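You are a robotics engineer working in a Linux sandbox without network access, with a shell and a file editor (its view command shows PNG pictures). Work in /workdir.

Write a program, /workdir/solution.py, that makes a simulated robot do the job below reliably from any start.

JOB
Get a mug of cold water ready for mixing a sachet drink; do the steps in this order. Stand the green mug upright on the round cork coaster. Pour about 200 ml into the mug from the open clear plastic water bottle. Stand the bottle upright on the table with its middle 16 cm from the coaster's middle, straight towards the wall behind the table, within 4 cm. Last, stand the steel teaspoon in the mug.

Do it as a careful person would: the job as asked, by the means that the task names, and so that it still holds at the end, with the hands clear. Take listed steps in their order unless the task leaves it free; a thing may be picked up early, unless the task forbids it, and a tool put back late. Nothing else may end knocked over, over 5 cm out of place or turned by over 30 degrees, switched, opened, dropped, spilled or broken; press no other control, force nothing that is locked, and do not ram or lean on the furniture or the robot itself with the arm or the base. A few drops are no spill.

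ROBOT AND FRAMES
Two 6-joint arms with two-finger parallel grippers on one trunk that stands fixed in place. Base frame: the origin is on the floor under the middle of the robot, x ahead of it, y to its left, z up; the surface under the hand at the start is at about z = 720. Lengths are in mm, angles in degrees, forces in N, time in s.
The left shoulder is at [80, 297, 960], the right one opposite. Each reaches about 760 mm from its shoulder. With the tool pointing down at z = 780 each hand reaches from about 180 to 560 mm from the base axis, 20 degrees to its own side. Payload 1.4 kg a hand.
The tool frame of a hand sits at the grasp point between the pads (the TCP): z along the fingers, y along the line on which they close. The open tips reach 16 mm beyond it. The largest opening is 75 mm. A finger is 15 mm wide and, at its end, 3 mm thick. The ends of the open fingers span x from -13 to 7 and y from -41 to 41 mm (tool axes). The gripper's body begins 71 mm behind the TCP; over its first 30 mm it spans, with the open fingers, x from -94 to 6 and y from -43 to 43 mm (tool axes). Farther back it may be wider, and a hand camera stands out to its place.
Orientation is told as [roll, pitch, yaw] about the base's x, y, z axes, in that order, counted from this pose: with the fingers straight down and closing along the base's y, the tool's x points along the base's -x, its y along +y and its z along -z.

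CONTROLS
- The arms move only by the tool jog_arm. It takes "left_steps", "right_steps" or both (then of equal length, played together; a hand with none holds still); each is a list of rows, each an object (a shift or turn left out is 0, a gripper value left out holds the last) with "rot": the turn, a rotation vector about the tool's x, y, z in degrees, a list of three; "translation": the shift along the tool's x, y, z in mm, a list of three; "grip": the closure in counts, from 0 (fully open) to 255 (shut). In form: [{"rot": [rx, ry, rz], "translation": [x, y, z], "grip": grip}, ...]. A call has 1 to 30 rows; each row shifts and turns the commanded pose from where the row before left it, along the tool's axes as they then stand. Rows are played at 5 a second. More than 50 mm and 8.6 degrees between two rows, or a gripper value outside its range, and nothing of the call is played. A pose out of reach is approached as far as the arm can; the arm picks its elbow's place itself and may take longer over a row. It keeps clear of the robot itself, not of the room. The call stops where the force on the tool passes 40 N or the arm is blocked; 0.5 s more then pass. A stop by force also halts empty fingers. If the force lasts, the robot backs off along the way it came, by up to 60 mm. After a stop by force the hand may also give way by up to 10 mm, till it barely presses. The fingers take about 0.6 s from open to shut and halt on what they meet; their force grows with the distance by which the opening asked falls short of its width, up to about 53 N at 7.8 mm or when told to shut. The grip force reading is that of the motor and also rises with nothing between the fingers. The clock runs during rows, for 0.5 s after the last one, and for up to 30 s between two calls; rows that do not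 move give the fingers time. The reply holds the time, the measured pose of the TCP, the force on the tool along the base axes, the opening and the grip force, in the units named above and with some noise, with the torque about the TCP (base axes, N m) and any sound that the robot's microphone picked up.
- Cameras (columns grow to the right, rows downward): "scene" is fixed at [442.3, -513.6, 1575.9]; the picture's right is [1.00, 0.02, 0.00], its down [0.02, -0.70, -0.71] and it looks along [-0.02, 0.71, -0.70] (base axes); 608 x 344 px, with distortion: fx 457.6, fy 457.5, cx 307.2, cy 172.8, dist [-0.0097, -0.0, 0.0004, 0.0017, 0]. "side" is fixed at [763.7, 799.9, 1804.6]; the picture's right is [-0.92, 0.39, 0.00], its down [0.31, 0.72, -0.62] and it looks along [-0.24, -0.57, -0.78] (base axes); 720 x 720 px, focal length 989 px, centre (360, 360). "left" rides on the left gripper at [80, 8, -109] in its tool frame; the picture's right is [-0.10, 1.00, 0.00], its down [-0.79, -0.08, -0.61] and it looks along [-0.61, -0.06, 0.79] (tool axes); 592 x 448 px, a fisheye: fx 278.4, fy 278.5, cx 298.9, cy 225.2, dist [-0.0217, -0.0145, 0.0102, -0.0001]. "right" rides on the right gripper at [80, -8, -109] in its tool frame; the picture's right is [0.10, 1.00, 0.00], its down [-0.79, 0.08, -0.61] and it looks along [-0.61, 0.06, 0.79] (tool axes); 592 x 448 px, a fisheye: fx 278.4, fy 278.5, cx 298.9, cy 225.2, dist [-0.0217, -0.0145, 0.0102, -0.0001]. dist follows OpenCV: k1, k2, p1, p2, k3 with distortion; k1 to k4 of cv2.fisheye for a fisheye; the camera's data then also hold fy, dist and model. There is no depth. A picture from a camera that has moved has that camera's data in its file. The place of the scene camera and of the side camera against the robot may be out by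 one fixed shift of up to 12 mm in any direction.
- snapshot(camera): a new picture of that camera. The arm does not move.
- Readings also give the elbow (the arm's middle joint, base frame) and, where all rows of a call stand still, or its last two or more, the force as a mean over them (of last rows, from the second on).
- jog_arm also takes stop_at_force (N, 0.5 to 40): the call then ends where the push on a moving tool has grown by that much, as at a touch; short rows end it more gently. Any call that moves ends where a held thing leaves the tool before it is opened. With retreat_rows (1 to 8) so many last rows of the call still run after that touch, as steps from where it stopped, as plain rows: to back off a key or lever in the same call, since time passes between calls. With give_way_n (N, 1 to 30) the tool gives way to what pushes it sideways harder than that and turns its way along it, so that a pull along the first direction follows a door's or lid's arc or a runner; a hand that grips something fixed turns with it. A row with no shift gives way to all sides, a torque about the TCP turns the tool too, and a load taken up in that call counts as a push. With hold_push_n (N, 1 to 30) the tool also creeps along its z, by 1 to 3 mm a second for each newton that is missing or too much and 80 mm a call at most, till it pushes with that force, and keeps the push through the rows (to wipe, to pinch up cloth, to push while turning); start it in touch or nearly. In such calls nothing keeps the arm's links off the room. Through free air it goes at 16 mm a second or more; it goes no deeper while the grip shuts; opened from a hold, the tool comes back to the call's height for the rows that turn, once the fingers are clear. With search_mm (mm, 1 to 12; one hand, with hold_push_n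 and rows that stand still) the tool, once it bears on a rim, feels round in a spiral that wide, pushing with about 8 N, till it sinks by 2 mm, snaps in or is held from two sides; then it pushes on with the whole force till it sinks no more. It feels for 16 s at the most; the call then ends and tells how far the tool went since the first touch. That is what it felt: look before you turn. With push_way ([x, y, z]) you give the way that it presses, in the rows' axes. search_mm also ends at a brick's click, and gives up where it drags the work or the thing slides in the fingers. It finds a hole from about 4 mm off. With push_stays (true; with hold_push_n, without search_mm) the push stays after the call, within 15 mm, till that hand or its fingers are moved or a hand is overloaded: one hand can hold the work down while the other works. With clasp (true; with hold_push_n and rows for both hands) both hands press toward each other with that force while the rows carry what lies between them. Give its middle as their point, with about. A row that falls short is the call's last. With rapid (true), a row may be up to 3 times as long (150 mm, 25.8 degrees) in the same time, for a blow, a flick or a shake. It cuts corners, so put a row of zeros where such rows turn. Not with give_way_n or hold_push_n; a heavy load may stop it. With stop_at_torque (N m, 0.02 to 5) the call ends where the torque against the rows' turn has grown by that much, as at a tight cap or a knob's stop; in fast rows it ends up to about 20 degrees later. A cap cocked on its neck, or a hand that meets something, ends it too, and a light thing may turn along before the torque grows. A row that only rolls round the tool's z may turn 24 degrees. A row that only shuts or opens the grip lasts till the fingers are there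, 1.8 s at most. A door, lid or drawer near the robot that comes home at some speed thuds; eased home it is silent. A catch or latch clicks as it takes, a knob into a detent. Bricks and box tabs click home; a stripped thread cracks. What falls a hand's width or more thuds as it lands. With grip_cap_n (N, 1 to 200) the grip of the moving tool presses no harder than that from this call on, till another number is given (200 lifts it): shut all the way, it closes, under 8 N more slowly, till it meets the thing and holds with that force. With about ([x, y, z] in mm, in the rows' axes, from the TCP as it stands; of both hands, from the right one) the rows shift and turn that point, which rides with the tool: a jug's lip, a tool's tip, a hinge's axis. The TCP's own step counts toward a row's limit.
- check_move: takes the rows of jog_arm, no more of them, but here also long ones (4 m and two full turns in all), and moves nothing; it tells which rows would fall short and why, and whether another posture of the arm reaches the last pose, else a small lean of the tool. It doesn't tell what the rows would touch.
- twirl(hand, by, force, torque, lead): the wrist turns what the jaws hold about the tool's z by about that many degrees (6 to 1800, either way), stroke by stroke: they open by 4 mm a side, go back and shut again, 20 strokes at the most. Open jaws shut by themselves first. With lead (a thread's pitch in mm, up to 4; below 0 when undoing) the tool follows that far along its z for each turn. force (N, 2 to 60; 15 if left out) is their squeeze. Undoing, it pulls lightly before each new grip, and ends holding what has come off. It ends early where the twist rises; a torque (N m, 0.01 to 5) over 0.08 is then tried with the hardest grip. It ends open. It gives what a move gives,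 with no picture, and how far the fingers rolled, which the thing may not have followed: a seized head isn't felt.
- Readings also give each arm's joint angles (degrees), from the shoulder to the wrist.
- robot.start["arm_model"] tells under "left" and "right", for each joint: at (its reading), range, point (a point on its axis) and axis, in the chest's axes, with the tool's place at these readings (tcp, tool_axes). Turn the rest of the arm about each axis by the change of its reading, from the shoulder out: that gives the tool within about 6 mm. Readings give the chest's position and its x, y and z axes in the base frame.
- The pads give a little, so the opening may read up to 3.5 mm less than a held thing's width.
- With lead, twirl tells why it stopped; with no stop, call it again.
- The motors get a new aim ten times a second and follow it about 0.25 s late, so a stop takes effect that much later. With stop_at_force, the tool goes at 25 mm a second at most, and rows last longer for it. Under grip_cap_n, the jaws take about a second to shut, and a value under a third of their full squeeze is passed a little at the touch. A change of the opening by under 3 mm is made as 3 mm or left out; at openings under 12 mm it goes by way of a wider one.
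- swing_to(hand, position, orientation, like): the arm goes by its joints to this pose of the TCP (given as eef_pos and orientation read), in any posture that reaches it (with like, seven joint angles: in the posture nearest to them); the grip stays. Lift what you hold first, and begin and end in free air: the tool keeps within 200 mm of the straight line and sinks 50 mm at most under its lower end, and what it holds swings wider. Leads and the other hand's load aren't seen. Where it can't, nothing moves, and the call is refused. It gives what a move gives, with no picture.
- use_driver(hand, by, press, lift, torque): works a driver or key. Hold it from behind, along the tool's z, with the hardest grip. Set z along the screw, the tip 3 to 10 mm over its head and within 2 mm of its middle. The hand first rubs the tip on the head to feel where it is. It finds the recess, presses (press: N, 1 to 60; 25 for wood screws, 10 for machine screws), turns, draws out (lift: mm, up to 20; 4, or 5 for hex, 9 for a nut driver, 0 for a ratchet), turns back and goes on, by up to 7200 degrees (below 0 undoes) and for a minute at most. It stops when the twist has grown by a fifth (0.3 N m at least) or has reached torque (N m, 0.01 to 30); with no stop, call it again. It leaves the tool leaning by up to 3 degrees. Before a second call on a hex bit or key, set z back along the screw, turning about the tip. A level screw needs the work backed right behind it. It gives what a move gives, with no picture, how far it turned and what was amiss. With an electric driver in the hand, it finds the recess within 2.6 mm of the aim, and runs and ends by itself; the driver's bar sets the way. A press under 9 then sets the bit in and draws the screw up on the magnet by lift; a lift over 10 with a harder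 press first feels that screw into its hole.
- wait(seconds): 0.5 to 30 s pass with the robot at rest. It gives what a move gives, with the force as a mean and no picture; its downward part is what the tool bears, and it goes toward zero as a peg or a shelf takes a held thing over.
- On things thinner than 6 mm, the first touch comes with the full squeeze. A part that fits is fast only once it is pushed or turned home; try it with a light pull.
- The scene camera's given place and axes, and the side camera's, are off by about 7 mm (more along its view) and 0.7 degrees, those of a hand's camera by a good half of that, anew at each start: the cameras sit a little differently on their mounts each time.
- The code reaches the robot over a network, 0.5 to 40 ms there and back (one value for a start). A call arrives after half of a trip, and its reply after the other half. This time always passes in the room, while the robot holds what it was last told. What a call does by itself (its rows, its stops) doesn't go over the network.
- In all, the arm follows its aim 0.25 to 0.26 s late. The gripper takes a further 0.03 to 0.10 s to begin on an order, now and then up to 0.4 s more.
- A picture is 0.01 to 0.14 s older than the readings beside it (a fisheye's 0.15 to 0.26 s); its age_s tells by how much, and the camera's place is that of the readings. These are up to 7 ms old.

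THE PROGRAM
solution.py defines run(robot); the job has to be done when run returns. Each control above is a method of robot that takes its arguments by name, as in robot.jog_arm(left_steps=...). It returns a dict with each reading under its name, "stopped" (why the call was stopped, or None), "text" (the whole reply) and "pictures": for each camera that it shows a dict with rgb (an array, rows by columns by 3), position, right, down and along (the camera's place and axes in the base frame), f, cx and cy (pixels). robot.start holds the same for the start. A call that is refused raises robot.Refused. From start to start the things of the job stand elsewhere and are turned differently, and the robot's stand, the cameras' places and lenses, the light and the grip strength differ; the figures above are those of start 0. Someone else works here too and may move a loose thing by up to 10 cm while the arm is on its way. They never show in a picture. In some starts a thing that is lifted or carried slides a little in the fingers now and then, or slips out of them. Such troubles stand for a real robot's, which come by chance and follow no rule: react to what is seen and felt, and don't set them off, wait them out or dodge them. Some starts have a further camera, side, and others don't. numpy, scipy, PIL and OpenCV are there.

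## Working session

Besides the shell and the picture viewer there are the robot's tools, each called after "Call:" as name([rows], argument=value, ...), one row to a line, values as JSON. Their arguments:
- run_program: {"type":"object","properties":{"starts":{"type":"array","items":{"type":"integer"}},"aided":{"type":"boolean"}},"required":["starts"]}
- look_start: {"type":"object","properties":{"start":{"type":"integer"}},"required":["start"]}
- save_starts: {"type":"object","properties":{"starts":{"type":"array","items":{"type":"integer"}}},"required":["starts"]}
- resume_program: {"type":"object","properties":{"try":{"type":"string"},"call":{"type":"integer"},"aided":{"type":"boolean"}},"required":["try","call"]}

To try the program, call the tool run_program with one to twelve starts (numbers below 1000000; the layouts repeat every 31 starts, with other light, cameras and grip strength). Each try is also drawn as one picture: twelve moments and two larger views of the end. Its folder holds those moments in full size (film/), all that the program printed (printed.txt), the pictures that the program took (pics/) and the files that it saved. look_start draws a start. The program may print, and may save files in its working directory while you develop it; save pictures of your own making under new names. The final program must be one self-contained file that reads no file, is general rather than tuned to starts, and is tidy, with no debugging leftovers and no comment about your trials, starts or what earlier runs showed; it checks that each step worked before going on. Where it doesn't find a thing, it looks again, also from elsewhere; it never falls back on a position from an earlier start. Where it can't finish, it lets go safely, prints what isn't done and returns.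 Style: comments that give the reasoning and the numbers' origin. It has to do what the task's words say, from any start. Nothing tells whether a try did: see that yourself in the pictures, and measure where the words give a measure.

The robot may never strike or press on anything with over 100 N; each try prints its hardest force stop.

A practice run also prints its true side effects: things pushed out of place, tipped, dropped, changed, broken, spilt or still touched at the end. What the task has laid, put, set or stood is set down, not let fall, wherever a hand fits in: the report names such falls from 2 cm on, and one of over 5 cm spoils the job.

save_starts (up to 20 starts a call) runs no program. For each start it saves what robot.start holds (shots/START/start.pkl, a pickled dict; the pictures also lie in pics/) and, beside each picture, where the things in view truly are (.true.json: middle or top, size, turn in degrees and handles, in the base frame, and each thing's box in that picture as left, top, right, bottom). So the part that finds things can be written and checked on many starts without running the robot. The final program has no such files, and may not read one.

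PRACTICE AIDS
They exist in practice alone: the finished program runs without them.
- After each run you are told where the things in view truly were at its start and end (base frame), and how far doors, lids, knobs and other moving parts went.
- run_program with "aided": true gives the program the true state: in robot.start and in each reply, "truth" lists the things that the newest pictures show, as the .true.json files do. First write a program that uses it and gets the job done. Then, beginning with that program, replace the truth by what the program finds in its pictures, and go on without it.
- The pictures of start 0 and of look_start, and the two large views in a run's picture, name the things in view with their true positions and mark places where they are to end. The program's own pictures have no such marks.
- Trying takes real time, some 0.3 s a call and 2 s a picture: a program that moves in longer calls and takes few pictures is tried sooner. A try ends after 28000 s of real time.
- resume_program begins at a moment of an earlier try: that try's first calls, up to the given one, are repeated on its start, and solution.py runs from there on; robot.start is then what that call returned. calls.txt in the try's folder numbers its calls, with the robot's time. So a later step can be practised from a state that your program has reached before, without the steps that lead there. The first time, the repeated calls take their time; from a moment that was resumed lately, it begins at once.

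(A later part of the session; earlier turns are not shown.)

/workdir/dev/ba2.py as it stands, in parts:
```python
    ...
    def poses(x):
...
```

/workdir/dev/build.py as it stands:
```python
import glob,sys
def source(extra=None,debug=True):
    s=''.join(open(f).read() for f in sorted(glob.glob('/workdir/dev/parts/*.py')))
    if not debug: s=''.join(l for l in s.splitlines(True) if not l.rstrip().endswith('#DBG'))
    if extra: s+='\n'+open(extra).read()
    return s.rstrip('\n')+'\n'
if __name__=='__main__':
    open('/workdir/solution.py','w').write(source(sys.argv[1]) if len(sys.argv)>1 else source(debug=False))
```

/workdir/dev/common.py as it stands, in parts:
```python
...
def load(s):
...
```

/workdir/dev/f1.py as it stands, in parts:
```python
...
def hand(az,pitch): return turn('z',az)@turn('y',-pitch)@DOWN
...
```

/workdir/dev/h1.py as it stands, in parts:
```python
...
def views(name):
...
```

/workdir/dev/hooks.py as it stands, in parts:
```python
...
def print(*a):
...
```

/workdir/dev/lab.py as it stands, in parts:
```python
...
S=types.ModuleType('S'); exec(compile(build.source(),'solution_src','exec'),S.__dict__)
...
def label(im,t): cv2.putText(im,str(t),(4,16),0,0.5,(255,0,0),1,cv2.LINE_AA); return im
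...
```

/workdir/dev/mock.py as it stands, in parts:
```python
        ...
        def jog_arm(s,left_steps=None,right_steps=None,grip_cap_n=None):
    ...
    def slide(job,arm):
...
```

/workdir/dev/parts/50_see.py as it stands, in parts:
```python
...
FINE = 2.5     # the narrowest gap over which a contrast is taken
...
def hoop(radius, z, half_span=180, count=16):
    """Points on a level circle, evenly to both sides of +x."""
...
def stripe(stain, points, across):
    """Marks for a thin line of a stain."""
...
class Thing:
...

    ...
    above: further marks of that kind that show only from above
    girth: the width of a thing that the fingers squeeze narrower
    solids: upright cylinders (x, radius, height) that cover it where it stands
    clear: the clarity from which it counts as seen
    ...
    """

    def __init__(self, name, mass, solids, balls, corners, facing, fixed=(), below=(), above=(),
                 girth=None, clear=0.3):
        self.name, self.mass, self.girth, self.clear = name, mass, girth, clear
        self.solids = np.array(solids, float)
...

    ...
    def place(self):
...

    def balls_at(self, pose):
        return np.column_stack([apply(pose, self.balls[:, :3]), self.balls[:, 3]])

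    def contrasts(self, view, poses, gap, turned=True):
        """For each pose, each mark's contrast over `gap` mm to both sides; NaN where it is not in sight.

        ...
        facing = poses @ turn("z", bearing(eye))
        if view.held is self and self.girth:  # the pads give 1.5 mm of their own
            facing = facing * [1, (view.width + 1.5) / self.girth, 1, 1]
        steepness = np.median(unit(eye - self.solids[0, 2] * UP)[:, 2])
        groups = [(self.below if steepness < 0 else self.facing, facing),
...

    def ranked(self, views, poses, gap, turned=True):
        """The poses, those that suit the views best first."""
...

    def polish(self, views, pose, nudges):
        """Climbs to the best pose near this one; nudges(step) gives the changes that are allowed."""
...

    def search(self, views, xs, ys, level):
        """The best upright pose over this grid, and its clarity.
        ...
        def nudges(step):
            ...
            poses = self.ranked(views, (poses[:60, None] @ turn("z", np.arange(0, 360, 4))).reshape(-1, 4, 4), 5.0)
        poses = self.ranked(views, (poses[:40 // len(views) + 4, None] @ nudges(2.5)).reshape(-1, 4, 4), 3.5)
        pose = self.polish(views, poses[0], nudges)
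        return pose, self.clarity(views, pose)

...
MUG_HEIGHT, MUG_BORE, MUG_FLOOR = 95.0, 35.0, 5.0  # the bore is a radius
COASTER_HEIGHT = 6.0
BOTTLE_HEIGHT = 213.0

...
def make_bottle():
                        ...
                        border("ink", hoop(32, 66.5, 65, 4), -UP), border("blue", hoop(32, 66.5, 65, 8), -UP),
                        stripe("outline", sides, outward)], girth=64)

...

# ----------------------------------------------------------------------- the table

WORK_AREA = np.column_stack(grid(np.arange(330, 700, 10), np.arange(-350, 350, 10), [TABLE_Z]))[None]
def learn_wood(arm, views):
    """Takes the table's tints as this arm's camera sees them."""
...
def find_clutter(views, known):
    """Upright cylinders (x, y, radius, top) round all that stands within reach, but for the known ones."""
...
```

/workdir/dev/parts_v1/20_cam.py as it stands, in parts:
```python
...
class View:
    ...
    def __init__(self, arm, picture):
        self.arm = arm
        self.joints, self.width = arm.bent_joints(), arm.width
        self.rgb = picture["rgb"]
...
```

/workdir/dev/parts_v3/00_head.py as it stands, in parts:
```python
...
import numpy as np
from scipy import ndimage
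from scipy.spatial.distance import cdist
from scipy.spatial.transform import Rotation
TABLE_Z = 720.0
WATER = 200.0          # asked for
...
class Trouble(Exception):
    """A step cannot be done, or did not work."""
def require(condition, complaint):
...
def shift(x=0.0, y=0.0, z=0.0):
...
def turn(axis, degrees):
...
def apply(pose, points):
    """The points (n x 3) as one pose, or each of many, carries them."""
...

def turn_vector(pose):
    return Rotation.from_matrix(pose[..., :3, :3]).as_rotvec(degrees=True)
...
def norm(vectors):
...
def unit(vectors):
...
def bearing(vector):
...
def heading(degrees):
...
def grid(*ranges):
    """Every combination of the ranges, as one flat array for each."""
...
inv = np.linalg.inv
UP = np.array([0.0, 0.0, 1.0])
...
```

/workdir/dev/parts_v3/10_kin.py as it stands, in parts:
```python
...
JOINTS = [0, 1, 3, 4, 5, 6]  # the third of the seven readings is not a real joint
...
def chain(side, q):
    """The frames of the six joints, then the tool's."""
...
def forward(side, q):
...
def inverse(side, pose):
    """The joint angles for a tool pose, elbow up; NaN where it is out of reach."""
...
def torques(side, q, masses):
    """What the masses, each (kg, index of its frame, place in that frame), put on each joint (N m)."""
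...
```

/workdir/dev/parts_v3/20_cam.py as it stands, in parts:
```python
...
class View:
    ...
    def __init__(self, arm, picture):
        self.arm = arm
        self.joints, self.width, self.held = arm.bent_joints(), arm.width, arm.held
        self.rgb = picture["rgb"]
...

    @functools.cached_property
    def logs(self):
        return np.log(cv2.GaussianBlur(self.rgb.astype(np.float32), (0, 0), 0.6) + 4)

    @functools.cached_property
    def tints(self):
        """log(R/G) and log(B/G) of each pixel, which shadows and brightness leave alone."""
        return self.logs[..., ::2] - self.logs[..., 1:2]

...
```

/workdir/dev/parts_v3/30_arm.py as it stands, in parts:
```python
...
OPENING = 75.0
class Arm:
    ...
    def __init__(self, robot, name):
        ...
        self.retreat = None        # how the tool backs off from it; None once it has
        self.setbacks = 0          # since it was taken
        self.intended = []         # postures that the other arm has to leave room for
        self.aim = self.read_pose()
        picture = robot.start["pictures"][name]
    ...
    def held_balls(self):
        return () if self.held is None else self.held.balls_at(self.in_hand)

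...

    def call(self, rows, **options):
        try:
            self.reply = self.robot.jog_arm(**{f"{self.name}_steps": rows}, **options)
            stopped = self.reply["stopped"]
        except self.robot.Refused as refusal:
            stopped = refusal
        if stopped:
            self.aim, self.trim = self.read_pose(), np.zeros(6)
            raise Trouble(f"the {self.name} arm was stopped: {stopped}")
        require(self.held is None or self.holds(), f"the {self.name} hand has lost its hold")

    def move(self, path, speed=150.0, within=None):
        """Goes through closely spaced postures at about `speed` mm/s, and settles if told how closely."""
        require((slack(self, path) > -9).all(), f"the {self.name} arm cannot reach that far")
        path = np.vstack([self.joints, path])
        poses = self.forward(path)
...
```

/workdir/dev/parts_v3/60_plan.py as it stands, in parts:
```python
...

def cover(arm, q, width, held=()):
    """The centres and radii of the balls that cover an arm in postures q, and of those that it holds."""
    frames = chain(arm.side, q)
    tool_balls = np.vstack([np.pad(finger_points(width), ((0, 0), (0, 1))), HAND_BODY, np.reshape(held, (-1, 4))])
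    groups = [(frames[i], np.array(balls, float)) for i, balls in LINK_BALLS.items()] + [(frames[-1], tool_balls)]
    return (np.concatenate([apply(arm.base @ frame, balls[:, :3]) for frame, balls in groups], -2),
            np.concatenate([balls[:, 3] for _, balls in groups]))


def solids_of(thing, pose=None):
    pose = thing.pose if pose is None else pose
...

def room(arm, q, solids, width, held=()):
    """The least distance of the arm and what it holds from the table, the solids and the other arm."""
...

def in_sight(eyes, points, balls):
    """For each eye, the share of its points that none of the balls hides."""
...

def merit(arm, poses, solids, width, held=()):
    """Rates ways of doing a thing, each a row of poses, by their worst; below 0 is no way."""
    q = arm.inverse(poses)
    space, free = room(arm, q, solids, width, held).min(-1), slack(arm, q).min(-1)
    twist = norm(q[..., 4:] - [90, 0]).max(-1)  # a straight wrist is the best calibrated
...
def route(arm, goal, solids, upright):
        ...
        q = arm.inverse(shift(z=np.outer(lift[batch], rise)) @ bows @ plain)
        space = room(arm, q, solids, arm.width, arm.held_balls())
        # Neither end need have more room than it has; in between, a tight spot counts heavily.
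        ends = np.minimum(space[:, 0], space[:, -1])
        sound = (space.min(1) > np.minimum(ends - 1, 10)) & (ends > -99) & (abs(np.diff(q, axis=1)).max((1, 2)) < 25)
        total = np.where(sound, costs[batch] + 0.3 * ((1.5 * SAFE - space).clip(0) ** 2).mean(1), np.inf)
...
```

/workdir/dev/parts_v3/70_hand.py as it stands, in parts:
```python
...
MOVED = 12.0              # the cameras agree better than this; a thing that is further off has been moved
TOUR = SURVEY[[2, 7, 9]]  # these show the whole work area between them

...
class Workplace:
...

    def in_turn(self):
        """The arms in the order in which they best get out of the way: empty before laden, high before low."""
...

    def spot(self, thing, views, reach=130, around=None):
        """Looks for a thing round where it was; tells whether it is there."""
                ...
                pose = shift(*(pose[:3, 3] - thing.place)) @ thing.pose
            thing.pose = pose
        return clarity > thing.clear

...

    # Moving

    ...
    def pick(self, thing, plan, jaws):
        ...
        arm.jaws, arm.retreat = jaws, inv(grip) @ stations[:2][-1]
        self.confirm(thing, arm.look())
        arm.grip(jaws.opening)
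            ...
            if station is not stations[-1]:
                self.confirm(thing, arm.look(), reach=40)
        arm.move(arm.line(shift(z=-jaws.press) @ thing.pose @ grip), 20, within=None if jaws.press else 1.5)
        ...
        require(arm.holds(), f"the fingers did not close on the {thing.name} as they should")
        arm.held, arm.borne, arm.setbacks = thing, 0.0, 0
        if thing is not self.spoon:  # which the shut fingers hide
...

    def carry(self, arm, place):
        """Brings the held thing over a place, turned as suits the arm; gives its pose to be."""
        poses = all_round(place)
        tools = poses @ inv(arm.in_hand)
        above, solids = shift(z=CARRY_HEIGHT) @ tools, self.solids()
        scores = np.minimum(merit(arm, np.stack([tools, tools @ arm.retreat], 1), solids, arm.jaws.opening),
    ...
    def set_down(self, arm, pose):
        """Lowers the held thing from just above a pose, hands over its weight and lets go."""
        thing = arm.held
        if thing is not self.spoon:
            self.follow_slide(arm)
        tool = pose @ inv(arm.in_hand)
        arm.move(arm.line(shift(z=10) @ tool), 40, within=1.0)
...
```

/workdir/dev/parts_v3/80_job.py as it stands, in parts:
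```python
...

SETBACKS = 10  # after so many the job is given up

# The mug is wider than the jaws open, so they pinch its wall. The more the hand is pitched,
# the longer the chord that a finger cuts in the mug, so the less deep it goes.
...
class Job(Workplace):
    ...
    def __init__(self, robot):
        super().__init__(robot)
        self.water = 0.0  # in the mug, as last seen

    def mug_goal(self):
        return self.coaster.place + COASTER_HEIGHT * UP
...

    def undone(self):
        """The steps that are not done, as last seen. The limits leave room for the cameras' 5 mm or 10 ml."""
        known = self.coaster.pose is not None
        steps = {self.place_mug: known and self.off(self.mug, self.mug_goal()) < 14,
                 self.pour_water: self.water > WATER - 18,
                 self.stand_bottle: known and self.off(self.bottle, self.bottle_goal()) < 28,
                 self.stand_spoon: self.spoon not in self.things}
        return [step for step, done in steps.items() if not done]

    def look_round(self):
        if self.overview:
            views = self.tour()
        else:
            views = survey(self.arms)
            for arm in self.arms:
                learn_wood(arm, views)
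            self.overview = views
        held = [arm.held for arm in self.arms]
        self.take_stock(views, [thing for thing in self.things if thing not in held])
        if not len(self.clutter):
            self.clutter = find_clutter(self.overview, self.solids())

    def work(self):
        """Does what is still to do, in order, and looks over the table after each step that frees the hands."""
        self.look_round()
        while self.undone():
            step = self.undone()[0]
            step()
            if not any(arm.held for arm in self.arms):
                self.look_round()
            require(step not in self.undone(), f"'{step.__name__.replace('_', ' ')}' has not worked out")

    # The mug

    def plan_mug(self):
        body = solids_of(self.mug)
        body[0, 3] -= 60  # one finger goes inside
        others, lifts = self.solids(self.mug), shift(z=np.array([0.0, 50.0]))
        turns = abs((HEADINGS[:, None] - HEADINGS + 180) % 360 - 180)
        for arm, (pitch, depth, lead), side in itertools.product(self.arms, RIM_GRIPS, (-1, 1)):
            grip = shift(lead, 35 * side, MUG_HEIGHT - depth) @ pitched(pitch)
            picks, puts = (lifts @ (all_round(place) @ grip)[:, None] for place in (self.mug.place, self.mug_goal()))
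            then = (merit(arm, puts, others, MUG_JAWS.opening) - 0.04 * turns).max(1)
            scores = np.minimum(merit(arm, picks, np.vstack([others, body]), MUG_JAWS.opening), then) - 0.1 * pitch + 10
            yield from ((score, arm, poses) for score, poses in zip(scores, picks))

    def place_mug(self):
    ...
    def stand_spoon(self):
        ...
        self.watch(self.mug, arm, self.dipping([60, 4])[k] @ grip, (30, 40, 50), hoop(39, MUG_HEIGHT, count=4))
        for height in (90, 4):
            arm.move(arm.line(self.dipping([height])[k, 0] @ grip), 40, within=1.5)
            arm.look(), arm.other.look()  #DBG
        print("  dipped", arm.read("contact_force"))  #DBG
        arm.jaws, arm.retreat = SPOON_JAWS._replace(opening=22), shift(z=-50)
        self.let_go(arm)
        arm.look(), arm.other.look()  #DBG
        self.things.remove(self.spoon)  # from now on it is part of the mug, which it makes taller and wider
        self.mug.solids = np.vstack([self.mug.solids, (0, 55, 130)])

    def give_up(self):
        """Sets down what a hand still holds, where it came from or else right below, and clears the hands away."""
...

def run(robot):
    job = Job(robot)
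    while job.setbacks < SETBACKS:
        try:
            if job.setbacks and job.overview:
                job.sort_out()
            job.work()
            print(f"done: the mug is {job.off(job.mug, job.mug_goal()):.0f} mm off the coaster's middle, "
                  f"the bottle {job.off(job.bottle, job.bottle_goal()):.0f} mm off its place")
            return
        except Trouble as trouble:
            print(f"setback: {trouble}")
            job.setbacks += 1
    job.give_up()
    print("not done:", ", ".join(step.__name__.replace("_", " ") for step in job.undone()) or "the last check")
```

```bash
cd /workdir/dev; cp -r parts parts_v4; python - <<'E'
import re
def sub(f,a,b,n=1):
    p='/workdir/dev/parts/'+f; s=open(p).read(); assert s.count(a)>=1,(f,a); assert n==0 or s.count(a)==n,(f,a,s.count(a)); open(p,'w').write(s.replace(a,b))
open('/workdir/dev/ed.py','w').write('''def sub(f,a,b,n=1):
    import glob
    p=glob.glob('/workdir/dev/parts/'+f+'*')[0]; s=open(p).read(); assert s.count(a)>=1,(f,a); assert n==0 or s.count(a)==n,(f,a,s.count(a)); open(p,'w').write(s.replace(a,b))
def between(f,a,b,new):
    import glob
    p=glob.glob('/workdir/dev/parts/'+f+'*')[0]; s=open(p).read(); assert s.count(a)==1,(f,a,s.count(a)); i=s.index(a); j=s.index(b,i) if b else len(s); open(p,'w').write(s[:i]+new+s[j:])
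''')
E
python - <<'E'
from ed import *
sub('00','from scipy import ndimage\n','from scipy import ndimage, optimize\n')
sub('00','''def turn_vector(pose):''','''def carried(pose, balls):
    """The balls (x, y, z, radius) as one pose, or each of many, carries them."""
    centres = apply(pose, balls[:, :3])
    return np.concatenate([centres, np.broadcast_to(balls[:, 3:], centres.shape[:-1] + (1,))], -1)


def turn_vector(pose):''')
sub('20','self.joints, self.width, self.held = arm.bent_joints(), arm.width, arm.held','self.joints, self.width = arm.bent_joints(), arm.width')
sub('30','''        self.intended = []         # postures that the other arm has to leave room for
''','''        self.label = None          # follows a held bottle's slides
''')
sub('30','return () if self.held is None else self.held.balls_at(self.in_hand)','return () if self.held is None else carried(self.in_hand, self.held.balls)')
between('30','    def call(self, rows','    def move(','''    def call(self, rows, **options):
        try:
            self.reply = self.robot.jog_arm(**{f"{self.name}_steps": rows}, **options)
            stopped = self.reply["stopped"] or ("out of reach" in self.reply["text"] and "out of reach")
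        except self.robot.Refused as refusal:
            stopped = refusal
        lost = self.held is not None and not self.holds()
        if stopped:  # some rows were dropped, so the aim has to be told from the readings
            q = self.read("joint angles")[JOINTS]
            self.aim = forward(self.side, q - SOFTNESS * torques(self.side, q, [] if lost else self.load))
            self.trim = np.zeros(6)
        require(not lost, f"the {self.name} hand has lost its hold")
        require(not stopped, f"the {self.name} arm was stopped: {stopped}")

''')
# things
sub('50','''    girth: the width of a thing that the fingers squeeze narrower
''','')
sub('50','''    def __init__(self, name, mass, solids, balls, corners, facing, fixed=(), below=(), above=(),
                 girth=None, clear=0.3):
        self.name, self.mass, self.girth, self.clear = name, mass, girth, clear''','''    def __init__(self, name, mass, solids, balls, corners, facing, fixed=(), below=(), above=(), clear=0.3):
        self.name, self.mass, self.clear = name, mass, clear''')
sub('50','''    def balls_at(self, pose):
        return np.column_stack([apply(pose, self.balls[:, :3]), self.balls[:, 3]])

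''','')
sub('50','''        if view.held is self and self.girth:  # the pads give 1.5 mm of their own
            facing = facing * [1, (view.width + 1.5) / self.girth, 1, 1]
''','')
sub('50','''stripe("outline", sides, outward)], girth=64)''','''stripe("outline", sides, outward)])''')
between('50','    def polish(','    def search(','')
sub('50','''        poses = self.ranked(views, (poses[:40 // len(views) + 4, None] @ nudges(2.5)).reshape(-1, 4, 4), 3.5)
        pose = self.polish(views, poses[0], nudges)
''','''        pose = self.ranked(views, (poses[:40 // len(views) + 4, None] @ nudges(2.5)).reshape(-1, 4, 4), 3.5)[0]
        for step in (2.0, 1.0, 0.5):
            for _ in range(8):
                last, pose = pose, self.ranked(views, pose @ nudges(step), FINE + 0.75 * (step - 0.5))[0]
                if np.array_equal(last, pose):
                    break
''')
sub('50','BOTTLE_HEIGHT = 213.0','BOTTLE_HEIGHT, BOTTLE_WIDTH = 213.0, 64.0')
sub('50','''# ----------------------------------------------------------------------- the table
''','''def handle_shows(views, mug):
    """Whether the spoon's handle stands out of the mug, as a thin grey line in a third of the views.

    It leans on the rim by 15 to 35 degrees and ends 40 mm higher. Seen from underneath it mirrors the wood.
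    """
    way, lean, z = np.meshgrid(np.arange(0, 360, 4), np.radians(np.arange(15, 36, 3)), np.arange(8, 40, 3))
    points = mug.place + heading(way) * (33 + z * np.tan(lean))[..., None] + (MUG_HEIGHT + z)[..., None] * UP
    scores = []
    for view in views:
        thin = cv2.morphologyEx(np.nan_to_num(view.stain("grey")), cv2.MORPH_TOPHAT, np.ones((9, 9)))
        cv2.fillConvexPoly(thin, view.pixels(mug.place + hoop(44, MUG_HEIGHT)).astype(np.int32), 0)  # so is the rim
        along = view.sample(cv2.dilate(thin, np.ones((3, 3))), points.reshape(-1, z.shape[-1], 3))
        scores.append(np.median(np.nan_to_num(along), 1))
    print("  handle", np.sort(scores, 0)[-len(views) // 3].max().round(2))  #DBG
    return np.sort(scores, 0)[-len(views) // 3].max() > 0.38


class Label:
    """The print on the held bottle, which shows how that has slid since the fingers closed on it.

    A slide is (x, z, tip, spin): the bottle shifts and tips between the pads, and spins about its own axis.
    """

    def __init__(self, view, in_hand):
        facing = bearing((inv(in_hand) @ view.arm.mount)[:3, 3])
        around, z = grid(facing + np.arange(-50, 51, 2.5), np.arange(64, 115, 1.2))
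        self.points = (view.width / 2 + 1) * heading(around) + np.outer(z, UP)  # squeezed; the pads give 1 mm each
        self.pivot = shift(*apply(in_hand, self.points).mean(0))  # tipping about it hardly moves the print
        self.taken, self.slide = in_hand, np.zeros(4)
        self.first = self.prints(view, self.slide[None])[0]

    def in_hand(self, x, z, tip, spin=0.0):
        return self.pivot @ shift(x, 0, z) @ turn("y", tip) @ inv(self.pivot) @ self.taken @ turn("z", spin)

    def prints(self, view, slides):
        """What the view shows on the label after each slide, less light and shade, as a unit vector."""
        points = apply(view.tool @ self.in_hand(*slides.T), self.points)
        return unit(np.nan_to_num(view.sample(view.detail, points)) + 1e-9)

    def follow(self, view):
        """Finds the slide after which the print looks as it did at first; tells how alike it looks, up to 1."""
        # The label's edges tell the shift along the bottle whatever its spin, so that is sought first.
        for ranges in [(np.arange(-15, 25, 1.5), np.arange(-12, 17, 4), np.arange(-32, 33, 8), [0]),
                       ([0, -0.7, 0.7], [0, -3, 3], [0, -6, 6], np.arange(-30, 31, 2.5))]:
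            slides = self.slide + np.column_stack(grid(*ranges))
            self.slide = slides[(self.prints(view, slides) @ self.first).argmax()]
        simplex = self.slide + np.vstack([np.zeros(4), np.diag([0.6, 2, 4, 2])])
        fit = optimize.minimize(lambda slide: -self.prints(view, slide[None])[0] @ self.first, self.slide,
                                method="Nelder-Mead", options={"initial_simplex": simplex, "xatol": 0.1})
        self.slide = fit.x
        return -fit.fun


# ----------------------------------------------------------------------- the table
''')
sub('20','''    @functools.cached_property
    def blind(self):''','''    @functools.cached_property
    def detail(self):
        """The fine pattern in log(R), where blue print is dark."""
        fine, coarse = (cv2.GaussianBlur(self.logs[..., 0], (0, 0), sigma) for sigma in (0.8, 3))
        return fine - coarse + self.blind

    @functools.cached_property
    def blind(self):''')
# planning
between('60','def cover(','def solids_of(','''def cover(arm, q, width, held=()):
    """The balls that cover an arm in postures q, with those that it holds."""
    frames = chain(arm.side, q)
    tool_balls = np.vstack([np.pad(finger_points(width), ((0, 0), (0, 1))), HAND_BODY, np.reshape(held, (-1, 4))])
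    groups = [(frames[i], np.array(balls, float)) for i, balls in LINK_BALLS.items()] + [(frames[-1], tool_balls)]
    return np.concatenate([carried(arm.base @ frame, balls) for frame, balls in groups], -2)


''')
between('60','def room(','def in_sight(','''def room(arm, q, solids, width, held=(), coming=(), least_slack=0.0):
    """The least distance of the arm and what it holds from the table, the solids and the other arm.

    `coming` holds the other arm's balls in postures that it is about to take.
    """
    result = np.full(q.shape[:-1], -99.0)
    usable = slack(arm, q) > least_slack
    balls = cover(arm, q[usable], width, held)
    gaps = balls[..., 2] - TABLE_Z
    for x, y, radius, top in [*solids, SHELF]:
        beside, above = np.hypot(balls[..., 0] - x, balls[..., 1] - y) - radius, balls[..., 2] - top
        outside = np.hypot(beside.clip(0), above.clip(0))
        gaps = np.minimum(gaps, np.where(outside > 0, outside, np.maximum(beside, above)))
    other = arm.other
    for others in (cover(other, other.joints, other.width, other.held_balls()), *coming):
        between = (cdist(balls[..., :3].reshape(-1, 3), others[:, :3]) - others[:, 3]).min(1).reshape(gaps.shape)
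        gaps = np.minimum(gaps, between - 15)  # the arms' errors add up, hence 15 mm more
    result[usable] = (gaps - balls[..., 3]).min(-1)
    return result


''')
sub('60','def merit(arm, poses, solids, width, held=()):','def merit(arm, poses, solids, width, held=(), coming=()):')
sub('60','room(arm, q, solids, width, held).min(-1)','room(arm, q, solids, width, held, coming).min(-1)')
sub('60','''        space = room(arm, q, solids, arm.width, arm.held_balls())
''','''        space = room(arm, q, solids, arm.width, arm.held_balls(), least_slack=min(slack(arm, arm.joints) - 1, 0))
''')
sub('60','''& (ends > -99) &''','''& (space[:, -1] > -5) &''')
E
sed -n '/^def route/,$p' parts/60_plan.py
```

```text
def route(arm, goal, solids, upright):
    """Postures that lead clear of everything to the goal pose, or None.

    The plain way turns all joints evenly, or keeps what is held upright. It is lifted
    and bent aside as little as will do; a load is kept low, in case it should slip.
    """
    start = arm.pose
    if upright:
        plain = straight(start, goal, count=24)
    else:
        plain = arm.forward(np.linspace(arm.inverse(start), arm.inverse(goal), 25)[1:])
    plain = np.concatenate([[start] * 8, plain, [goal] * 8])
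    rise = np.r_[np.arange(8) / 7, np.ones(24), np.arange(8)[::-1] / 8]
    bow = np.r_[np.zeros(8), np.sin(np.linspace(0, np.pi, 25)[1:]).clip(0) ** 0.8, np.zeros(8)]
    x, y, z, lift = grid([0, -60, -130, -200, 60], [0, -70, 70, -150, 150], [0, 130], [0, 25, 70, 130, 220])
    costs = 0.05 * np.hypot(x, y) + (0.3 if upright else 0.05) * (z + lift)
    best_cost, best = np.inf, None
    for batch in np.array_split(np.argsort(costs), 25):
        if costs[batch[0]] > best_cost:
            break
        bows = shift(*np.multiply.outer([x[batch], y[batch], z[batch]], bow))
        q = arm.inverse(shift(z=np.outer(lift[batch], rise)) @ bows @ plain)
        space = room(arm, q, solids, arm.width, arm.held_balls(), least_slack=min(slack(arm, arm.joints) - 1, 0))
        # Neither end need have more room than it has; in between, a tight spot counts heavily.
        ends = np.minimum(space[:, 0], space[:, -1])
        sound = (space.min(1) > np.minimum(ends - 1, 10)) & (space[:, -1] > -5) & (abs(np.diff(q, axis=1)).max((1, 2)) < 25)
        total = np.where(sound, costs[batch] + 0.3 * ((1.5 * SAFE - space).clip(0) ** 2).mean(1), np.inf)
        if total.min() < best_cost:
            best_cost, best = total.min(), q[total.argmin()]
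    return best
```

```bash
cd /workdir/dev; python - <<'E'
from ed import *
between('60','        # Neither end need have','        total = ','''        # The way need have no more room than its ends; beyond that, a tight spot counts heavily.
        sound = ((space.min(1) > np.minimum(space[:, [0, -1]].min(1) - 1, 10)) & (space[:, 20:].min(1) > -5)
                 & (abs(np.diff(q, axis=1)).max((1, 2)) < 25))
''')
between('70','        self.setbacks = 0\n','    def in_turn(','''        self.complaints = []  # the setbacks since the last step that worked
        self.chance = np.random.default_rng(0)

    @property
    def repeats(self):
        """How often the last setback had happened before."""
        return sum(complaint == self.complaints[-1] for complaint in self.complaints[:-1])

    def best_first(self, scores):
        """The indices of the scores above 0, the best first; when a setback recurs, other ways get a chance."""
        order = np.argsort(-scores + self.chance.normal(0, min(3 * self.repeats, 8), len(scores)))
        return order[scores[order] > 0]

''')
between('70','    def spot(self','    # Moving','''    def spot(self, thing, views, around, reach):
        """Looks for a thing round a place; tells whether it is there.

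        A faint sight will do where a wide search ends just where the thing was.
        """
        steps = np.arange(-reach, reach + 1, 5)
        pose, clarity = thing.search(views, around[0] + steps, around[1] + steps, self.level_under(thing, around))
        print("  spot", thing.name, views[0].arm.name[0], len(views), pose[:3, 3] - around, round(bearing(pose[:3, 0])), round(clarity, 2))  #DBG
        expected = reach > 100 and norm((pose[:3, 3] - around)[:2]) < MOVED
        if clarity < thing.clear / (2 if expected else 1):
            return False
        # A single picture may hide the mug's handle, or leave open whether it is in front or behind.
        if thing is self.mug and len(views) == 1 and norm(turn_vector(inv(thing.pose) @ pose)) > 25:
            pose = shift(*(pose[:3, 3] - thing.place)) @ thing.pose
        thing.pose = pose
        return True

    def shows(self, thing, view):
        """Whether a thing shows in a view, which gives its place more exactly; it must not have been moved."""
        was = thing.place
        seen = self.spot(thing, [view], was, SHOVE)
        require(norm((thing.place - was)[:2]) < MOVED, f"the {thing.name} has been moved")
        return seen

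    def confirm(self, thing, view):
        require(self.shows(thing, view), f"the {thing.name} is not where it was")

    def find(self, thing, views):
        """Looks for a thing where it was, and failing that all over the table; tells whether it is found."""
        if thing.pose is not None and any(self.spot(thing, views, thing.place, reach) for reach in (15, SHOVE)):
            return True
        guess, _ = thing.search(views, np.arange(200, 850, 7), np.arange(-550, 600, 7), TABLE_Z)
        return self.spot(thing, views, guess[:3, 3], 15)

    def tour(self):
        """Pictures of the table by the free hands; when a setback recurs, from every survey posture."""
        free = [arm for arm in self.in_turn() if not arm.held]
        for arm in free:
            self.park(arm)
        views = []
        for arm in free:
            postures = (SURVEY if self.repeats else TOUR) + arm.offsets
            for posture in postures[room(arm, postures, self.solids(), OPENING) > SAFE]:
                path = route(arm, arm.forward(posture), self.solids(), upright=False)
                if path is not None:
                    arm.move(path, 200)
                    views.append(arm.look())
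            self.park(arm)
        require(views, "no camera gets a view of the table")
        return views

    def lookouts(self, arm, thing, rises, sights, coming):
        """Poses in which a hand looks at a thing from so many degrees above, and their scores.

        `coming` holds the other arm's balls in the postures that it is about to take. The hand
        keeps clear of them all, and at the first and the last has as much as it can of
        `sights` (points on the thing, for an eye towards +x) in sight.
        """
        way, spin, distance, rise = grid(np.arange(-180, 180, 15), [0, -35, 35, -70, 70], [270, 330, 400, 480], rises)
        sides = shift(*thing.place) @ turn("z", way)
        # The fingers stand in the middle of the picture, so the thing is held 22 degrees beside them.
        hands = (sides @ shift(z=thing.solids[0, 2]) @ turn("y", 90 - rise) @ turn("z", spin + 180)
                 @ shift(z=distance) @ pitched(22 - CAMERA_PITCH) @ shift(*-arm.mount[:3, 3]))
        scores = merit(arm, hands[:, None], self.solids(), OPENING, coming=coming) - 0.05 * (distance - 270)
        hands, sides, scores = hands[scores > 0], sides[scores > 0], scores[scores > 0]
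        things = [carried(other.pose, other.balls) for other in self.standing(thing)]
        for balls in (coming[0], coming[-1]):
            scores += 30 * in_sight((hands @ arm.mount)[:, :3, 3], apply(sides, sights), np.vstack([balls, *things]))
        return hands, scores

    def watch(self, thing, busy, poses, rises, sights):
        """Has the idle hand look at a thing that the busy one is about to take these poses at; gives that view."""
        arm = busy.other
        coming = cover(busy, np.vstack([busy.joints, busy.inverse(poses)]), busy.width, busy.held_balls())
        hands, scores = self.lookouts(arm, thing, rises, sights, coming)
        sides = unit((hands @ arm.mount)[:, :2, 3] - thing.place[:2])
        for _ in range(3):
            order = self.best_first(scores)
            k = order[self.travel(arm, hands[order], within=None)]
            print("watch", round(bearing(sides[k])), (hands[k] @ arm.mount)[:3, 3] - thing.place, round(scores[k]))  #DBG
            view = arm.look()
            if self.shows(thing, view):
                return view
            scores[sides @ sides[k] > 0.75] = -1  # the next try is from another side
        raise Trouble(f"the {thing.name} is not to be seen")

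    def follow_slide(self, arm):
        """Allows for what the held bottle has slid between the pads; tells whether its label could be followed."""
        likeness = arm.label.follow(arm.look())
        print("  hold", arm.label.slide, round(likeness, 2), arm.width)  #DBG
        if likeness > 0.55:  # the right fit gives 0.8 or more
            arm.in_hand = arm.label.in_hand(*arm.label.slide[:3])
        return likeness > 0.55

''')
sub('70','''TOUR = SURVEY''','''SHOVE = 130               # someone may move a thing by 10 cm, so it is sought this far round
TOUR = SURVEY''')
sub('70','self.confirm(thing, arm.look(), reach=40)','self.confirm(thing, arm.look())')
between('70','        arm.held, arm.borne, arm.setbacks = thing','    def carry(','''        print("  in grip", (inv(arm.pose) @ thing.pose @ grip)[:3, 3])  #DBG
        arm.held, arm.in_hand, arm.borne, arm.setbacks = thing, inv(grip), 0.0, 0
        arm.label = Label(arm.look(), arm.in_hand) if thing is self.bottle else None
        lift = arm.line(shift(z=CARRY_HEIGHT) @ arm.pose)
        arm.bear(1.0, lift[0] / 2 + arm.joints / 2)
        arm.move(lift, 40, within=2.0)
        return arm

''')
sub('70','''        """Brings the held thing over a place, turned as suits the arm; gives its pose to be."""
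''','''        """Brings the held thing over a place, turned as suits the arm; gives its pose to be."""
        if arm.label:
            self.follow_slide(arm)
''')
sub('70','''        thing = arm.held
        if thing is not self.spoon:
            self.follow_slide(arm)
''','''        if arm.label:
            self.follow_slide(arm)
''')
sub('70','''        thing.pose = pose
        self.let_go(arm)''','''        arm.held.pose = pose
        self.let_go(arm)''')
# job
between('80','    def undone(self):','    # The mug','''    def undone(self):
        """The steps that are not done, as last seen. The limits leave room for the cameras' 5 mm or 10 ml."""
        known = self.coaster.pose is not None
        steps = {self.place_mug: known and self.off(self.mug, self.mug_goal()) < 14,
                 self.pour_water: self.water > WATER - 18,
                 self.stand_bottle: known and self.off(self.bottle, self.bottle_goal()) < 28,
                 self.stand_spoon: self.spoon_in_mug}
        return [step for step, done in steps.items() if not done]

    def look_round(self):
        """Finds all the things that are not in a hand."""
        if self.overview:
            views = self.tour()
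        else:
            views = survey(self.arms)
            for arm in self.arms:
                learn_wood(arm, views)
            self.overview = views
        self.spoon_in_mug = False
        for thing in self.things:
            if all(arm.held is not thing for arm in self.arms) and not self.find(thing, views):
                self.spoon_in_mug = thing is self.spoon and self.water > 0 and handle_shows(views, self.mug)
                require(self.spoon_in_mug, f"the {thing.name} is not to be seen")
                self.spoon.pose = None
        if not len(self.clutter):
            self.clutter = find_clutter(self.overview, self.solids())

    def work(self):
        """Does what is still to do, in order, and looks over the table after each step that frees the hands."""
        self.look_round()
        while self.undone():
            step = self.undone()[0]
            step()
            if not any(arm.held for arm in self.arms):
                self.look_round()
            require(step not in self.undone(), f"'{step.__name__.replace('_', ' ')}' has not worked out")
            self.complaints.clear()

''')
sub('80','''        self.water = 0.0  # in the mug, as last seen
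''','''        self.water = 0.0  # in the mug, as last seen
        self.spoon_in_mug = False
''')
sub('80','''            grip = shift(lead, 35 * side, MUG_HEIGHT - depth)''','''            grip = shift(lead, (MUG_BORE + 2) * side, MUG_HEIGHT - depth)''')
sub('80','''then) - 0.1 * pitch + 10
''','''then) - 0.1 * pitch + 10
            scores -= 8 * (heading(HEADINGS) @ self.mug.pose[:3, 0] < -0.6)  # the handle would block the camera's view
''')
between('80','''        for height in (90, 4):''','''    def give_up''','''        for height in (90, 4):
            arm.move(arm.line(self.dipping([height])[k, 0] @ grip), 40, within=1.5)
        print("  dipped", arm.read("contact_force"))  #DBG
        arm.jaws, arm.retreat, self.spoon.pose = SPOON_JAWS._replace(opening=22), shift(z=-50), None
        self.let_go(arm)
        self.withdraw(arm, shift(z=80) @ arm.pose, 100, self.solids())  # over the spoon's end

''')
between('80','def run(robot):',None,'''def run(robot):
    job = Job(robot)
    for _ in range(ATTEMPTS):
        try:
            if job.overview:
                job.sort_out()
            job.work()
            print(f"done: the mug is {job.off(job.mug, job.mug_goal()):.0f} mm off the coaster's middle, "
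                  f"the bottle {job.off(job.bottle, job.bottle_goal()):.0f} mm off its place")
            return
        except Trouble as trouble:
            print(f"setback: {trouble}")
            job.complaints.append(str(trouble))
    job.give_up()
    print("not done:", ", ".join(step.__name__.replace("_", " ") for step in job.undone()) or "the last check")
''')
sub('80','SETBACKS = 10  # after so many the job is given up','ATTEMPTS = 12  # after so many setbacks the job is given up')
E
cat dbg8.py; cat v8.py | head -20; cat common.py
```

```text
import mock,sys,numpy as np,build,types
old=build.source
def new(extra=None,debug=True):
    s=old(extra,debug)
    s=s.replace('''            for count in (3, 4, 5):
                scores = merit(arm, picks[:, :count], others, OPENING)
''','''            print("LATER",arm.name,merit(arm, puts[:, :3], others, OPENING).max().round(),self.pouring_merits(arm, BOTTLE_GRIP)[2].max().round(),"picks",[(int((m>0).sum()),int(m.max())) for m in (merit(arm, picks[:, :c], others, OPENING) for c in (1,2,3,4,5))])
            if arm.side<0: raise SystemExit
            for count in (3, 4, 5):
                scores = merit(arm, picks[:, :count], others, OPENING)
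''')
    return s
build.source=new
import io,contextlib
for k in range(31):
    f=io.StringIO()
    with contextlib.redirect_stdout(f):
        try: mock.trial(k,None,verbose=True)
        except SystemExit: pass
    print(k,*[l[6:] for l in f.getvalue().splitlines() if 'LATER' in l],sep=' | ')
from lab import *
import time
def truepose(T,n):
    t=T[{'mug':'mug','coaster':'coaster','bottle':'water bottle','spoon':'teaspoon'}[n]]; c=np.array(t['centre'],float); y=t['yaw']
    c+={'mug':-19,'spoon':47}.get(n,0)*heading(y)
    return shift(c[0],c[1],720)@turn('z',y if n in('mug','spoon') else 0)
def d(p,q): return np.r_[(p-q)[:2,3],(bearing(p[:3,0])-bearing(q[:3,0])+180)%360-180]
if __name__=='__main__':
  for r in ['008_start1','008_start4','008_start17','008_start10']:
    D,arms,V=rec(r); T=tr(D['start']['truth'])
    for th in make_mug(),make_coaster(),make_bottle(),make_spoon():
        t=time.time(); p,c=th.search(V[:22],np.arange(230,800,7),np.arange(-500,550,7),720)
        print(r,th.name,d(p,truepose(T,th.name)),round(c,2),round(time.time()-t,1))
        o=[]
        for i,v in enumerate(V):
            if np.isfinite(th.contrasts(v,p[None],4)).mean()>0.6:
                q,c=th.search([v],p[0,3]+np.arange(-120,120,5),p[1,3]+np.arange(-120,120,5),720)
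                # false: best elsewhere
                f=th.search([v],p[0,3]+np.arange(-120,120,5),p[1,3]+np.arange(-120,120,5)+(250 if p[1,3]<0 else -250),720)[1]
                o.append(f'{i}:{norm(d(q,p)[:2]):.0f}/{d(q,p)[2]:.0f}/{c*100:.0f}/{f*100:.0f}')
import pickle, json, glob, os, numpy as np, cv2
def load(s):
    d=pickle.load(open(f'/workdir/shots/{s}/start.pkl','rb'))
    T={}
    for f in glob.glob(f'/workdir/shots/{s}/pics/*.true.json'):
        for t in json.load(open(f))['things']:
            n=t['name']+('_top' if 'top' in t else '')
            T.setdefault(n,t)
    return d,T
def starts():
    return sorted(int(x) for x in os.listdir('/workdir/shots'))
```

```bash
cd /workdir/dev; cat > p1.py <<'E'
from lab import *
from common import load
from v8 import truepose
import time
class R: pass
def setup(k):
    d,T=load(k); r=R(); r.start=d; job=S.Job(r)
    for a in job.arms: a.reply=dict(d); a.reply[a.name+'_joint angles']=np.insert(PARK,2,0)
    for t in job.things: t.pose=truepose(T,t.name)
    lid=np.array(T['lid']['centre'][:2]) if 'lid' in T else np.array(T['kettle base']['centre'][:2])+[-180,230] if 'kettle base' in T else np.array([550,-200.]); kb=lid+[180,-230]
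    job.clutter=np.array([(*lid,23,750),(*kb,108,785),(*(kb+[105,172]),92,975),(*(kb+[25,607]),80,810),(*(kb+[10,735]),43,755)],float)
    return job
if __name__=='__main__':
  FAR=np.vstack([hoop(-MUG_BORE, z, 70, count=4) for z in (30, 57)])
  SP=np.array([-105,-90,-75,-60,-45,-30,30,45,60,75,90,105])
  for k in eval(sys.argv[1]):
    job=setup(k); job.mug.pose=shift(*(job.mug_goal()-job.mug.place))@job.mug.pose; b=job.bottle.place; job.bottle.pose=None
    print(k,'mug',job.mug.place[:2],'bottle',b[:2])
    for arm in job.arms:
        way,spin=np.meshgrid(np.arange(-180,180,15),SP,indexing='ij')
        poses=job.pouring(way[...,None],spin[...,None],np.array([0,20,40,55,72,96,84.]))@BOTTLE_GRIP
        held=carried(inv(BOTTLE_GRIP),job.bottle.balls)
        sc=merit(arm,poses,job.solids(),64,held); o=[]
        for j,s in enumerate(SP):
            best=None
            for i in np.argsort(-sc[:,j])[:3]:
                if sc[i,j]<0: break
                coming=cover(arm,arm.inverse(poses[i,j]),64,held)
                w=[job.lookouts(arm.other,job.mug,r,FAR,coming)[1].max(initial=0) for r in((46,),(53,60))]
                c=min(sc[i,j],max(w)-62)
                if best is None or c>best[0]: best=(c,f'{s}:{way[i,j]}/{sc[i,j]:.0f}/{w[0]:.0f}/{w[1]:.0f}')
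            if best: o.append(best[1])
        print('  ',arm.name[0],*o)
E
time python p1.py "range(0,31,2)"
```

```text
0 mug [465. 122.] bottle [446. -44.]
   l -75:45/17/95/88 -60:45/30/95/88 -45:45/34/89/76 -30:30/29/92/83 30:-105/31/103/100 45:-105/34/103/103 60:-105/25/105/103
   r -75:90/23/104/105 -60:90/35/104/104 -45:90/35/98/97 -30:105/35/99/97 30:0/34/95/89 45:0/35/100/95 60:15/35/104/98 75:0/23/100/95
2 mug [499.  93.] bottle [504. -83.]
   l -75:105/14/37/41 -60:45/26/91/84 -45:45/34/88/73 -30:30/27/92/80 30:-60/33/97/92 45:-105/34/104/103 60:-105/30/104/103 75:-105/20/105/103
   r -75:120/23/105/105 -60:105/34/104/104 -45:90/35/98/97 -30:90/35/98/97 30:-45/28/27/47 45:-45/30/60/70 60:-45/23/80/75
4 mug [499. -59.] bottle [ 495. -281.]
   l -75:30/22/90/90 -60:0/35/101/96 -45:0/35/101/95 -30:0/34/96/94 30:-90/35/98/97 45:-75/35/97/95 60:-75/35/102/100 75:-90/23/104/104
   r -75:75/23/104/103 -60:60/35/96/91 -45:75/35/98/97 -30:75/35/98/97 30:-15/36/95/89 45:-15/34/99/95 60:0/35/102/97 75:-45/23/88/86
6 mug [422. -83.] bottle [ 462. -308.]
   l -75:-15/18/104/100 -60:-15/24/104/100 -45:-15/24/104/100 30:-105/35/99/97 45:-105/35/104/99 60:-105/34/104/104 75:-120/23/105/105
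   r -60:120/23/105/105 -45:120/27/105/104 -30:120/20/104/103 30:30/27/104/100 45:-60/26/81/72 60:-60/23/81/76 75:-105/11/34/37
8 mug [394. -90.] bottle [ 383. -228.]
   l 30:-90/36/98/97 45:-105/35/102/100 60:-90/35/104/104 75:-135/22/105/105
   r -60:105/34/105/104 -45:105/34/104/104 -30:90/35/99/98 45:-75/22/68/60 60:-75/17/76/71
10 mug [410.  -3.] bottle [ 394. -115.]
   l -60:75/16/45/65 30:-90/35/99/97 45:-105/34/104/102 60:-120/34/104/105 75:-150/20/105/105
   r -75:150/20/105/105 -60:105/34/105/104 -45:105/34/104/104 -30:90/35/99/97 30:30/17/104/100 45:30/14/105/101 60:-75/16/46/66
12 mug [470. -86.] bottle [ 456. -352.]
   l -75:0/23/100/97 -60:-15/35/104/100 -45:0/35/100/96 -30:0/36/97/91 30:-90/35/98/97 45:-75/35/97/94 60:-75/35/104/104 75:-90/23/104/104
   r -75:75/20/104/104 -60:105/34/105/104 -45:90/34/101/97 -30:75/35/98/97 30:-30/31/92/84 45:-30/33/96/93 60:0/35/102/98 75:-15/21/101/97
14 mug [352.  50.] bottle [ 388. -136.]
   l 30:-120/30/104/101 45:-120/34/104/104 60:-120/25/105/105 75:-165/14/105/105
   r -75:165/18/105/105 -60:120/34/105/105 -45:105/34/104/104 -30:105/35/99/97
16 mug [523.  69.] bottle [492. -39.]
   l -75:60/22/80/63 -60:30/27/95/91 -45:15/35/99/95 -30:15/36/95/86 30:-90/35/99/97 45:-90/34/101/97 60:-120/26/104/103
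   r -75:120/23/105/105 -60:75/35/100/96 -45:75/35/97/95 -30:90/34/98/97 45:0/34/100/95 60:0/33/100/96 75:0/20/100/96
18 mug [449.  71.] bottle [461. -55.]
   l -75:15/20/101/97 -60:0/32/103/98 -45:-15/31/104/101 -30:-15/23/103/98 30:-75/35/98/97 45:-90/35/103/97 60:-60/32/103/93 75:-75/20/104/104
   r -75:90/23/104/105 -60:75/35/104/104 -45:75/36/97/95 -30:90/33/98/97 30:15/27/100/96 45:15/36/104/100 60:15/35/104/100 75:0/23/101/98
20 mug [397.   2.] bottle [ 382. -141.]
   l -60:75/16/52/66 30:-90/27/99/97 45:-75/22/98/99 60:-75/23/104/104
   r -75:150/18/105/105 -60:120/34/105/105 -45:105/34/104/104 -30:90/35/99/97 60:-75/16/52/66
22 mug [349.  -7.] bottle [ 350. -217.]
   l 30:-105/35/100/97 45:-105/34/104/104 60:-105/24/104/104
   r -75:165/17/105/105 -60:120/34/105/105 -45:120/34/104/104 -30:105/35/101/97
24 mug [439.  19.] bottle [ 419. -213.]
   l -75:15/21/100/96 -60:-15/33/104/101 -45:-15/32/104/100 -30:-15/24/104/97 30:-90/35/99/97 45:-105/34/104/104 60:-105/34/105/104 75:-105/21/105/105
   r -75:90/23/104/105 -60:75/34/104/104 -45:90/35/98/97 -30:90/35/98/97 30:15/27/102/97 45:15/33/104/100 60:15/35/104/100 75:-15/22/98/95
26 mug [446. 130.] bottle [470. -72.]
   l -75:45/14/95/91 -60:45/25/95/91 -45:45/27/89/78 -30:45/29/87/69 30:-105/30/103/101 45:-105/34/103/104 60:-105/25/105/104 75:-150/15/105/104
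   r -75:120/22/105/105 -60:90/35/104/104 -45:90/35/98/97 -30:105/35/99/97 45:15/35/104/100 60:15/35/104/100 75:0/23/100/96
28 mug [418. 138.] bottle [422. -37.]
   l -75:105/13/35/38 -60:75/30/79/68 -45:60/24/86/71 -30:-30/26/104/100 30:-90/34/101/97 45:-90/34/104/97 60:-105/34/105/103
   r -75:135/22/105/105 -60:90/35/104/104 -45:90/35/98/97 -30:105/35/99/97 60:-60/15/46/62 75:-75/16/87/82
30 mug [424. 195.] bottle [417.   8.]
   l -60:60/24/85/74 -45:60/28/85/66 -30:-30/24/103/100 30:-75/35/99/96 45:-90/34/103/101 60:-105/33/104/103 75:-135/14/104/103
   r -60:150/24/105/105 -45:150/32/105/104 -30:135/23/104/101 45:15/23/102/97 60:15/27/102/97 75:0/22/98/93
real	1m7.728s
user	1m4.061s
sys	0m3.601s
```

```bash
cd /workdir/dev; cat > p2.py <<'E'
from p1 import *
SP=np.array([-60,-45,-30,-15,15,30,45,60])
J=[]
for k in range(31):
    job=setup(k); job.mug.pose=shift(*(job.mug_goal()-job.mug.place))@job.mug.pose; J.append(job)
for z0,p in[(100,75),(85,70),(80,67),(75,65)]:
  for slid in(0,-8,8):
    G=shift(-4,0,z0)@pitched(p+slid); held=carried(inv(G),job.bottle.balls); R=[]
    for job in J:
        way,spin=np.meshgrid(np.arange(-180,180,15),SP,indexing='ij')
        poses=job.pouring(way[...,None],spin[...,None],np.array([0,20,40,55,72,96,84.]))@G
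        R.append([merit(arm,poses,job.solids(job.bottle),64,held).max(0).clip(0) for arm in job.arms])
    R=np.array(R); B=np.maximum(R[...,:4][...,::-1],R[...,4:])
    print(z0,p,slid,'by |spin| 15,30,45,60: best arm median',np.median(B.max(1),0),'min',B.max(1).min(0),'worse arm median',np.median(B.min(1),0),'min',B.min(1).min(0))
E
time python p2.py
```

```text
100 75 0 by |spin| 15,30,45,60: best arm median [34.66 35.27 34.94 34.64] min [26.9  31.63 31.3  25.38] worse arm median [28.04 34.3  34.16 32.33] min [0. 0. 0. 0.]
100 75 -8 by |spin| 15,30,45,60: best arm median [34.46 35.09 33.87  0.  ] min [30.67 33.41 31.41  0.  ] worse arm median [25.83 34.16 33.03  0.  ] min [0. 0. 0. 0.]
100 75 8 by |spin| 15,30,45,60: best arm median [32.94 34.32 34.1  33.72] min [19.26 22.62 26.06 27.68] worse arm median [18.32 27.94 29.9  28.55] min [0. 0. 0. 0.]
85 70 0 by |spin| 15,30,45,60: best arm median [34.62 35.32 35.08 31.54] min [30.57 33.32 32.85 15.64] worse arm median [29.02 34.24 34.21 30.55] min [0. 0. 0. 0.]
85 70 -8 by |spin| 15,30,45,60: best arm median [34.29 35.08 30.32  0.  ] min [30.98 33.56 24.34  0.  ] worse arm median [26.76 33.89 29.39  0.  ] min [0. 0. 0. 0.]
85 70 8 by |spin| 15,30,45,60: best arm median [34.59 34.87 34.22 33.89] min [24.66 26.02 29.17 27.14] worse arm median [25.9  32.69 33.61 29.08] min [0. 0. 0. 0.]
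80 67 0 by |spin| 15,30,45,60: best arm median [34.48 35.32 34.98 28.99] min [30.67 33.41 29.26 16.91] worse arm median [28.16 34.02 33.89 28.05] min [0. 0. 0. 0.]
80 67 -8 by |spin| 15,30,45,60: best arm median [34.17 35.08 28.61  0.  ] min [31.16 32.55 23.44  0.  ] worse arm median [26.3  33.65 27.85  0.  ] min [0. 0. 0. 0.]
80 67 8 by |spin| 15,30,45,60: best arm median [34.9  34.99 34.53 34.26] min [26.9  28.19 31.13 24.07] worse arm median [25.89 32.39 33.74 31.1 ] min [0. 0. 0. 0.]
75 65 0 by |spin| 15,30,45,60: best arm median [34.49 35.22 35.01 28.69] min [30.78 33.47 27.54 17.6 ] worse arm median [27.26 34.07 33.86 27.8 ] min [ 0.    0.    0.   16.93]
75 65 -8 by |spin| 15,30,45,60: best arm median [34.22 34.87 28.09  0.  ] min [31.27 32.65 23.43  0.  ] worse arm median [24.26 33.48 27.39  0.  ] min [0. 0. 0. 0.]
75 65 8 by |spin| 15,30,45,60: best arm median [34.71 35.24 34.54 34.21] min [26.39 29.67 32.56 22.82] worse arm median [25.88 32.32 33.79 32.24] min [0. 0. 0. 0.]
real	0m35.508s
user	0m31.798s
sys	0m3.836s
```

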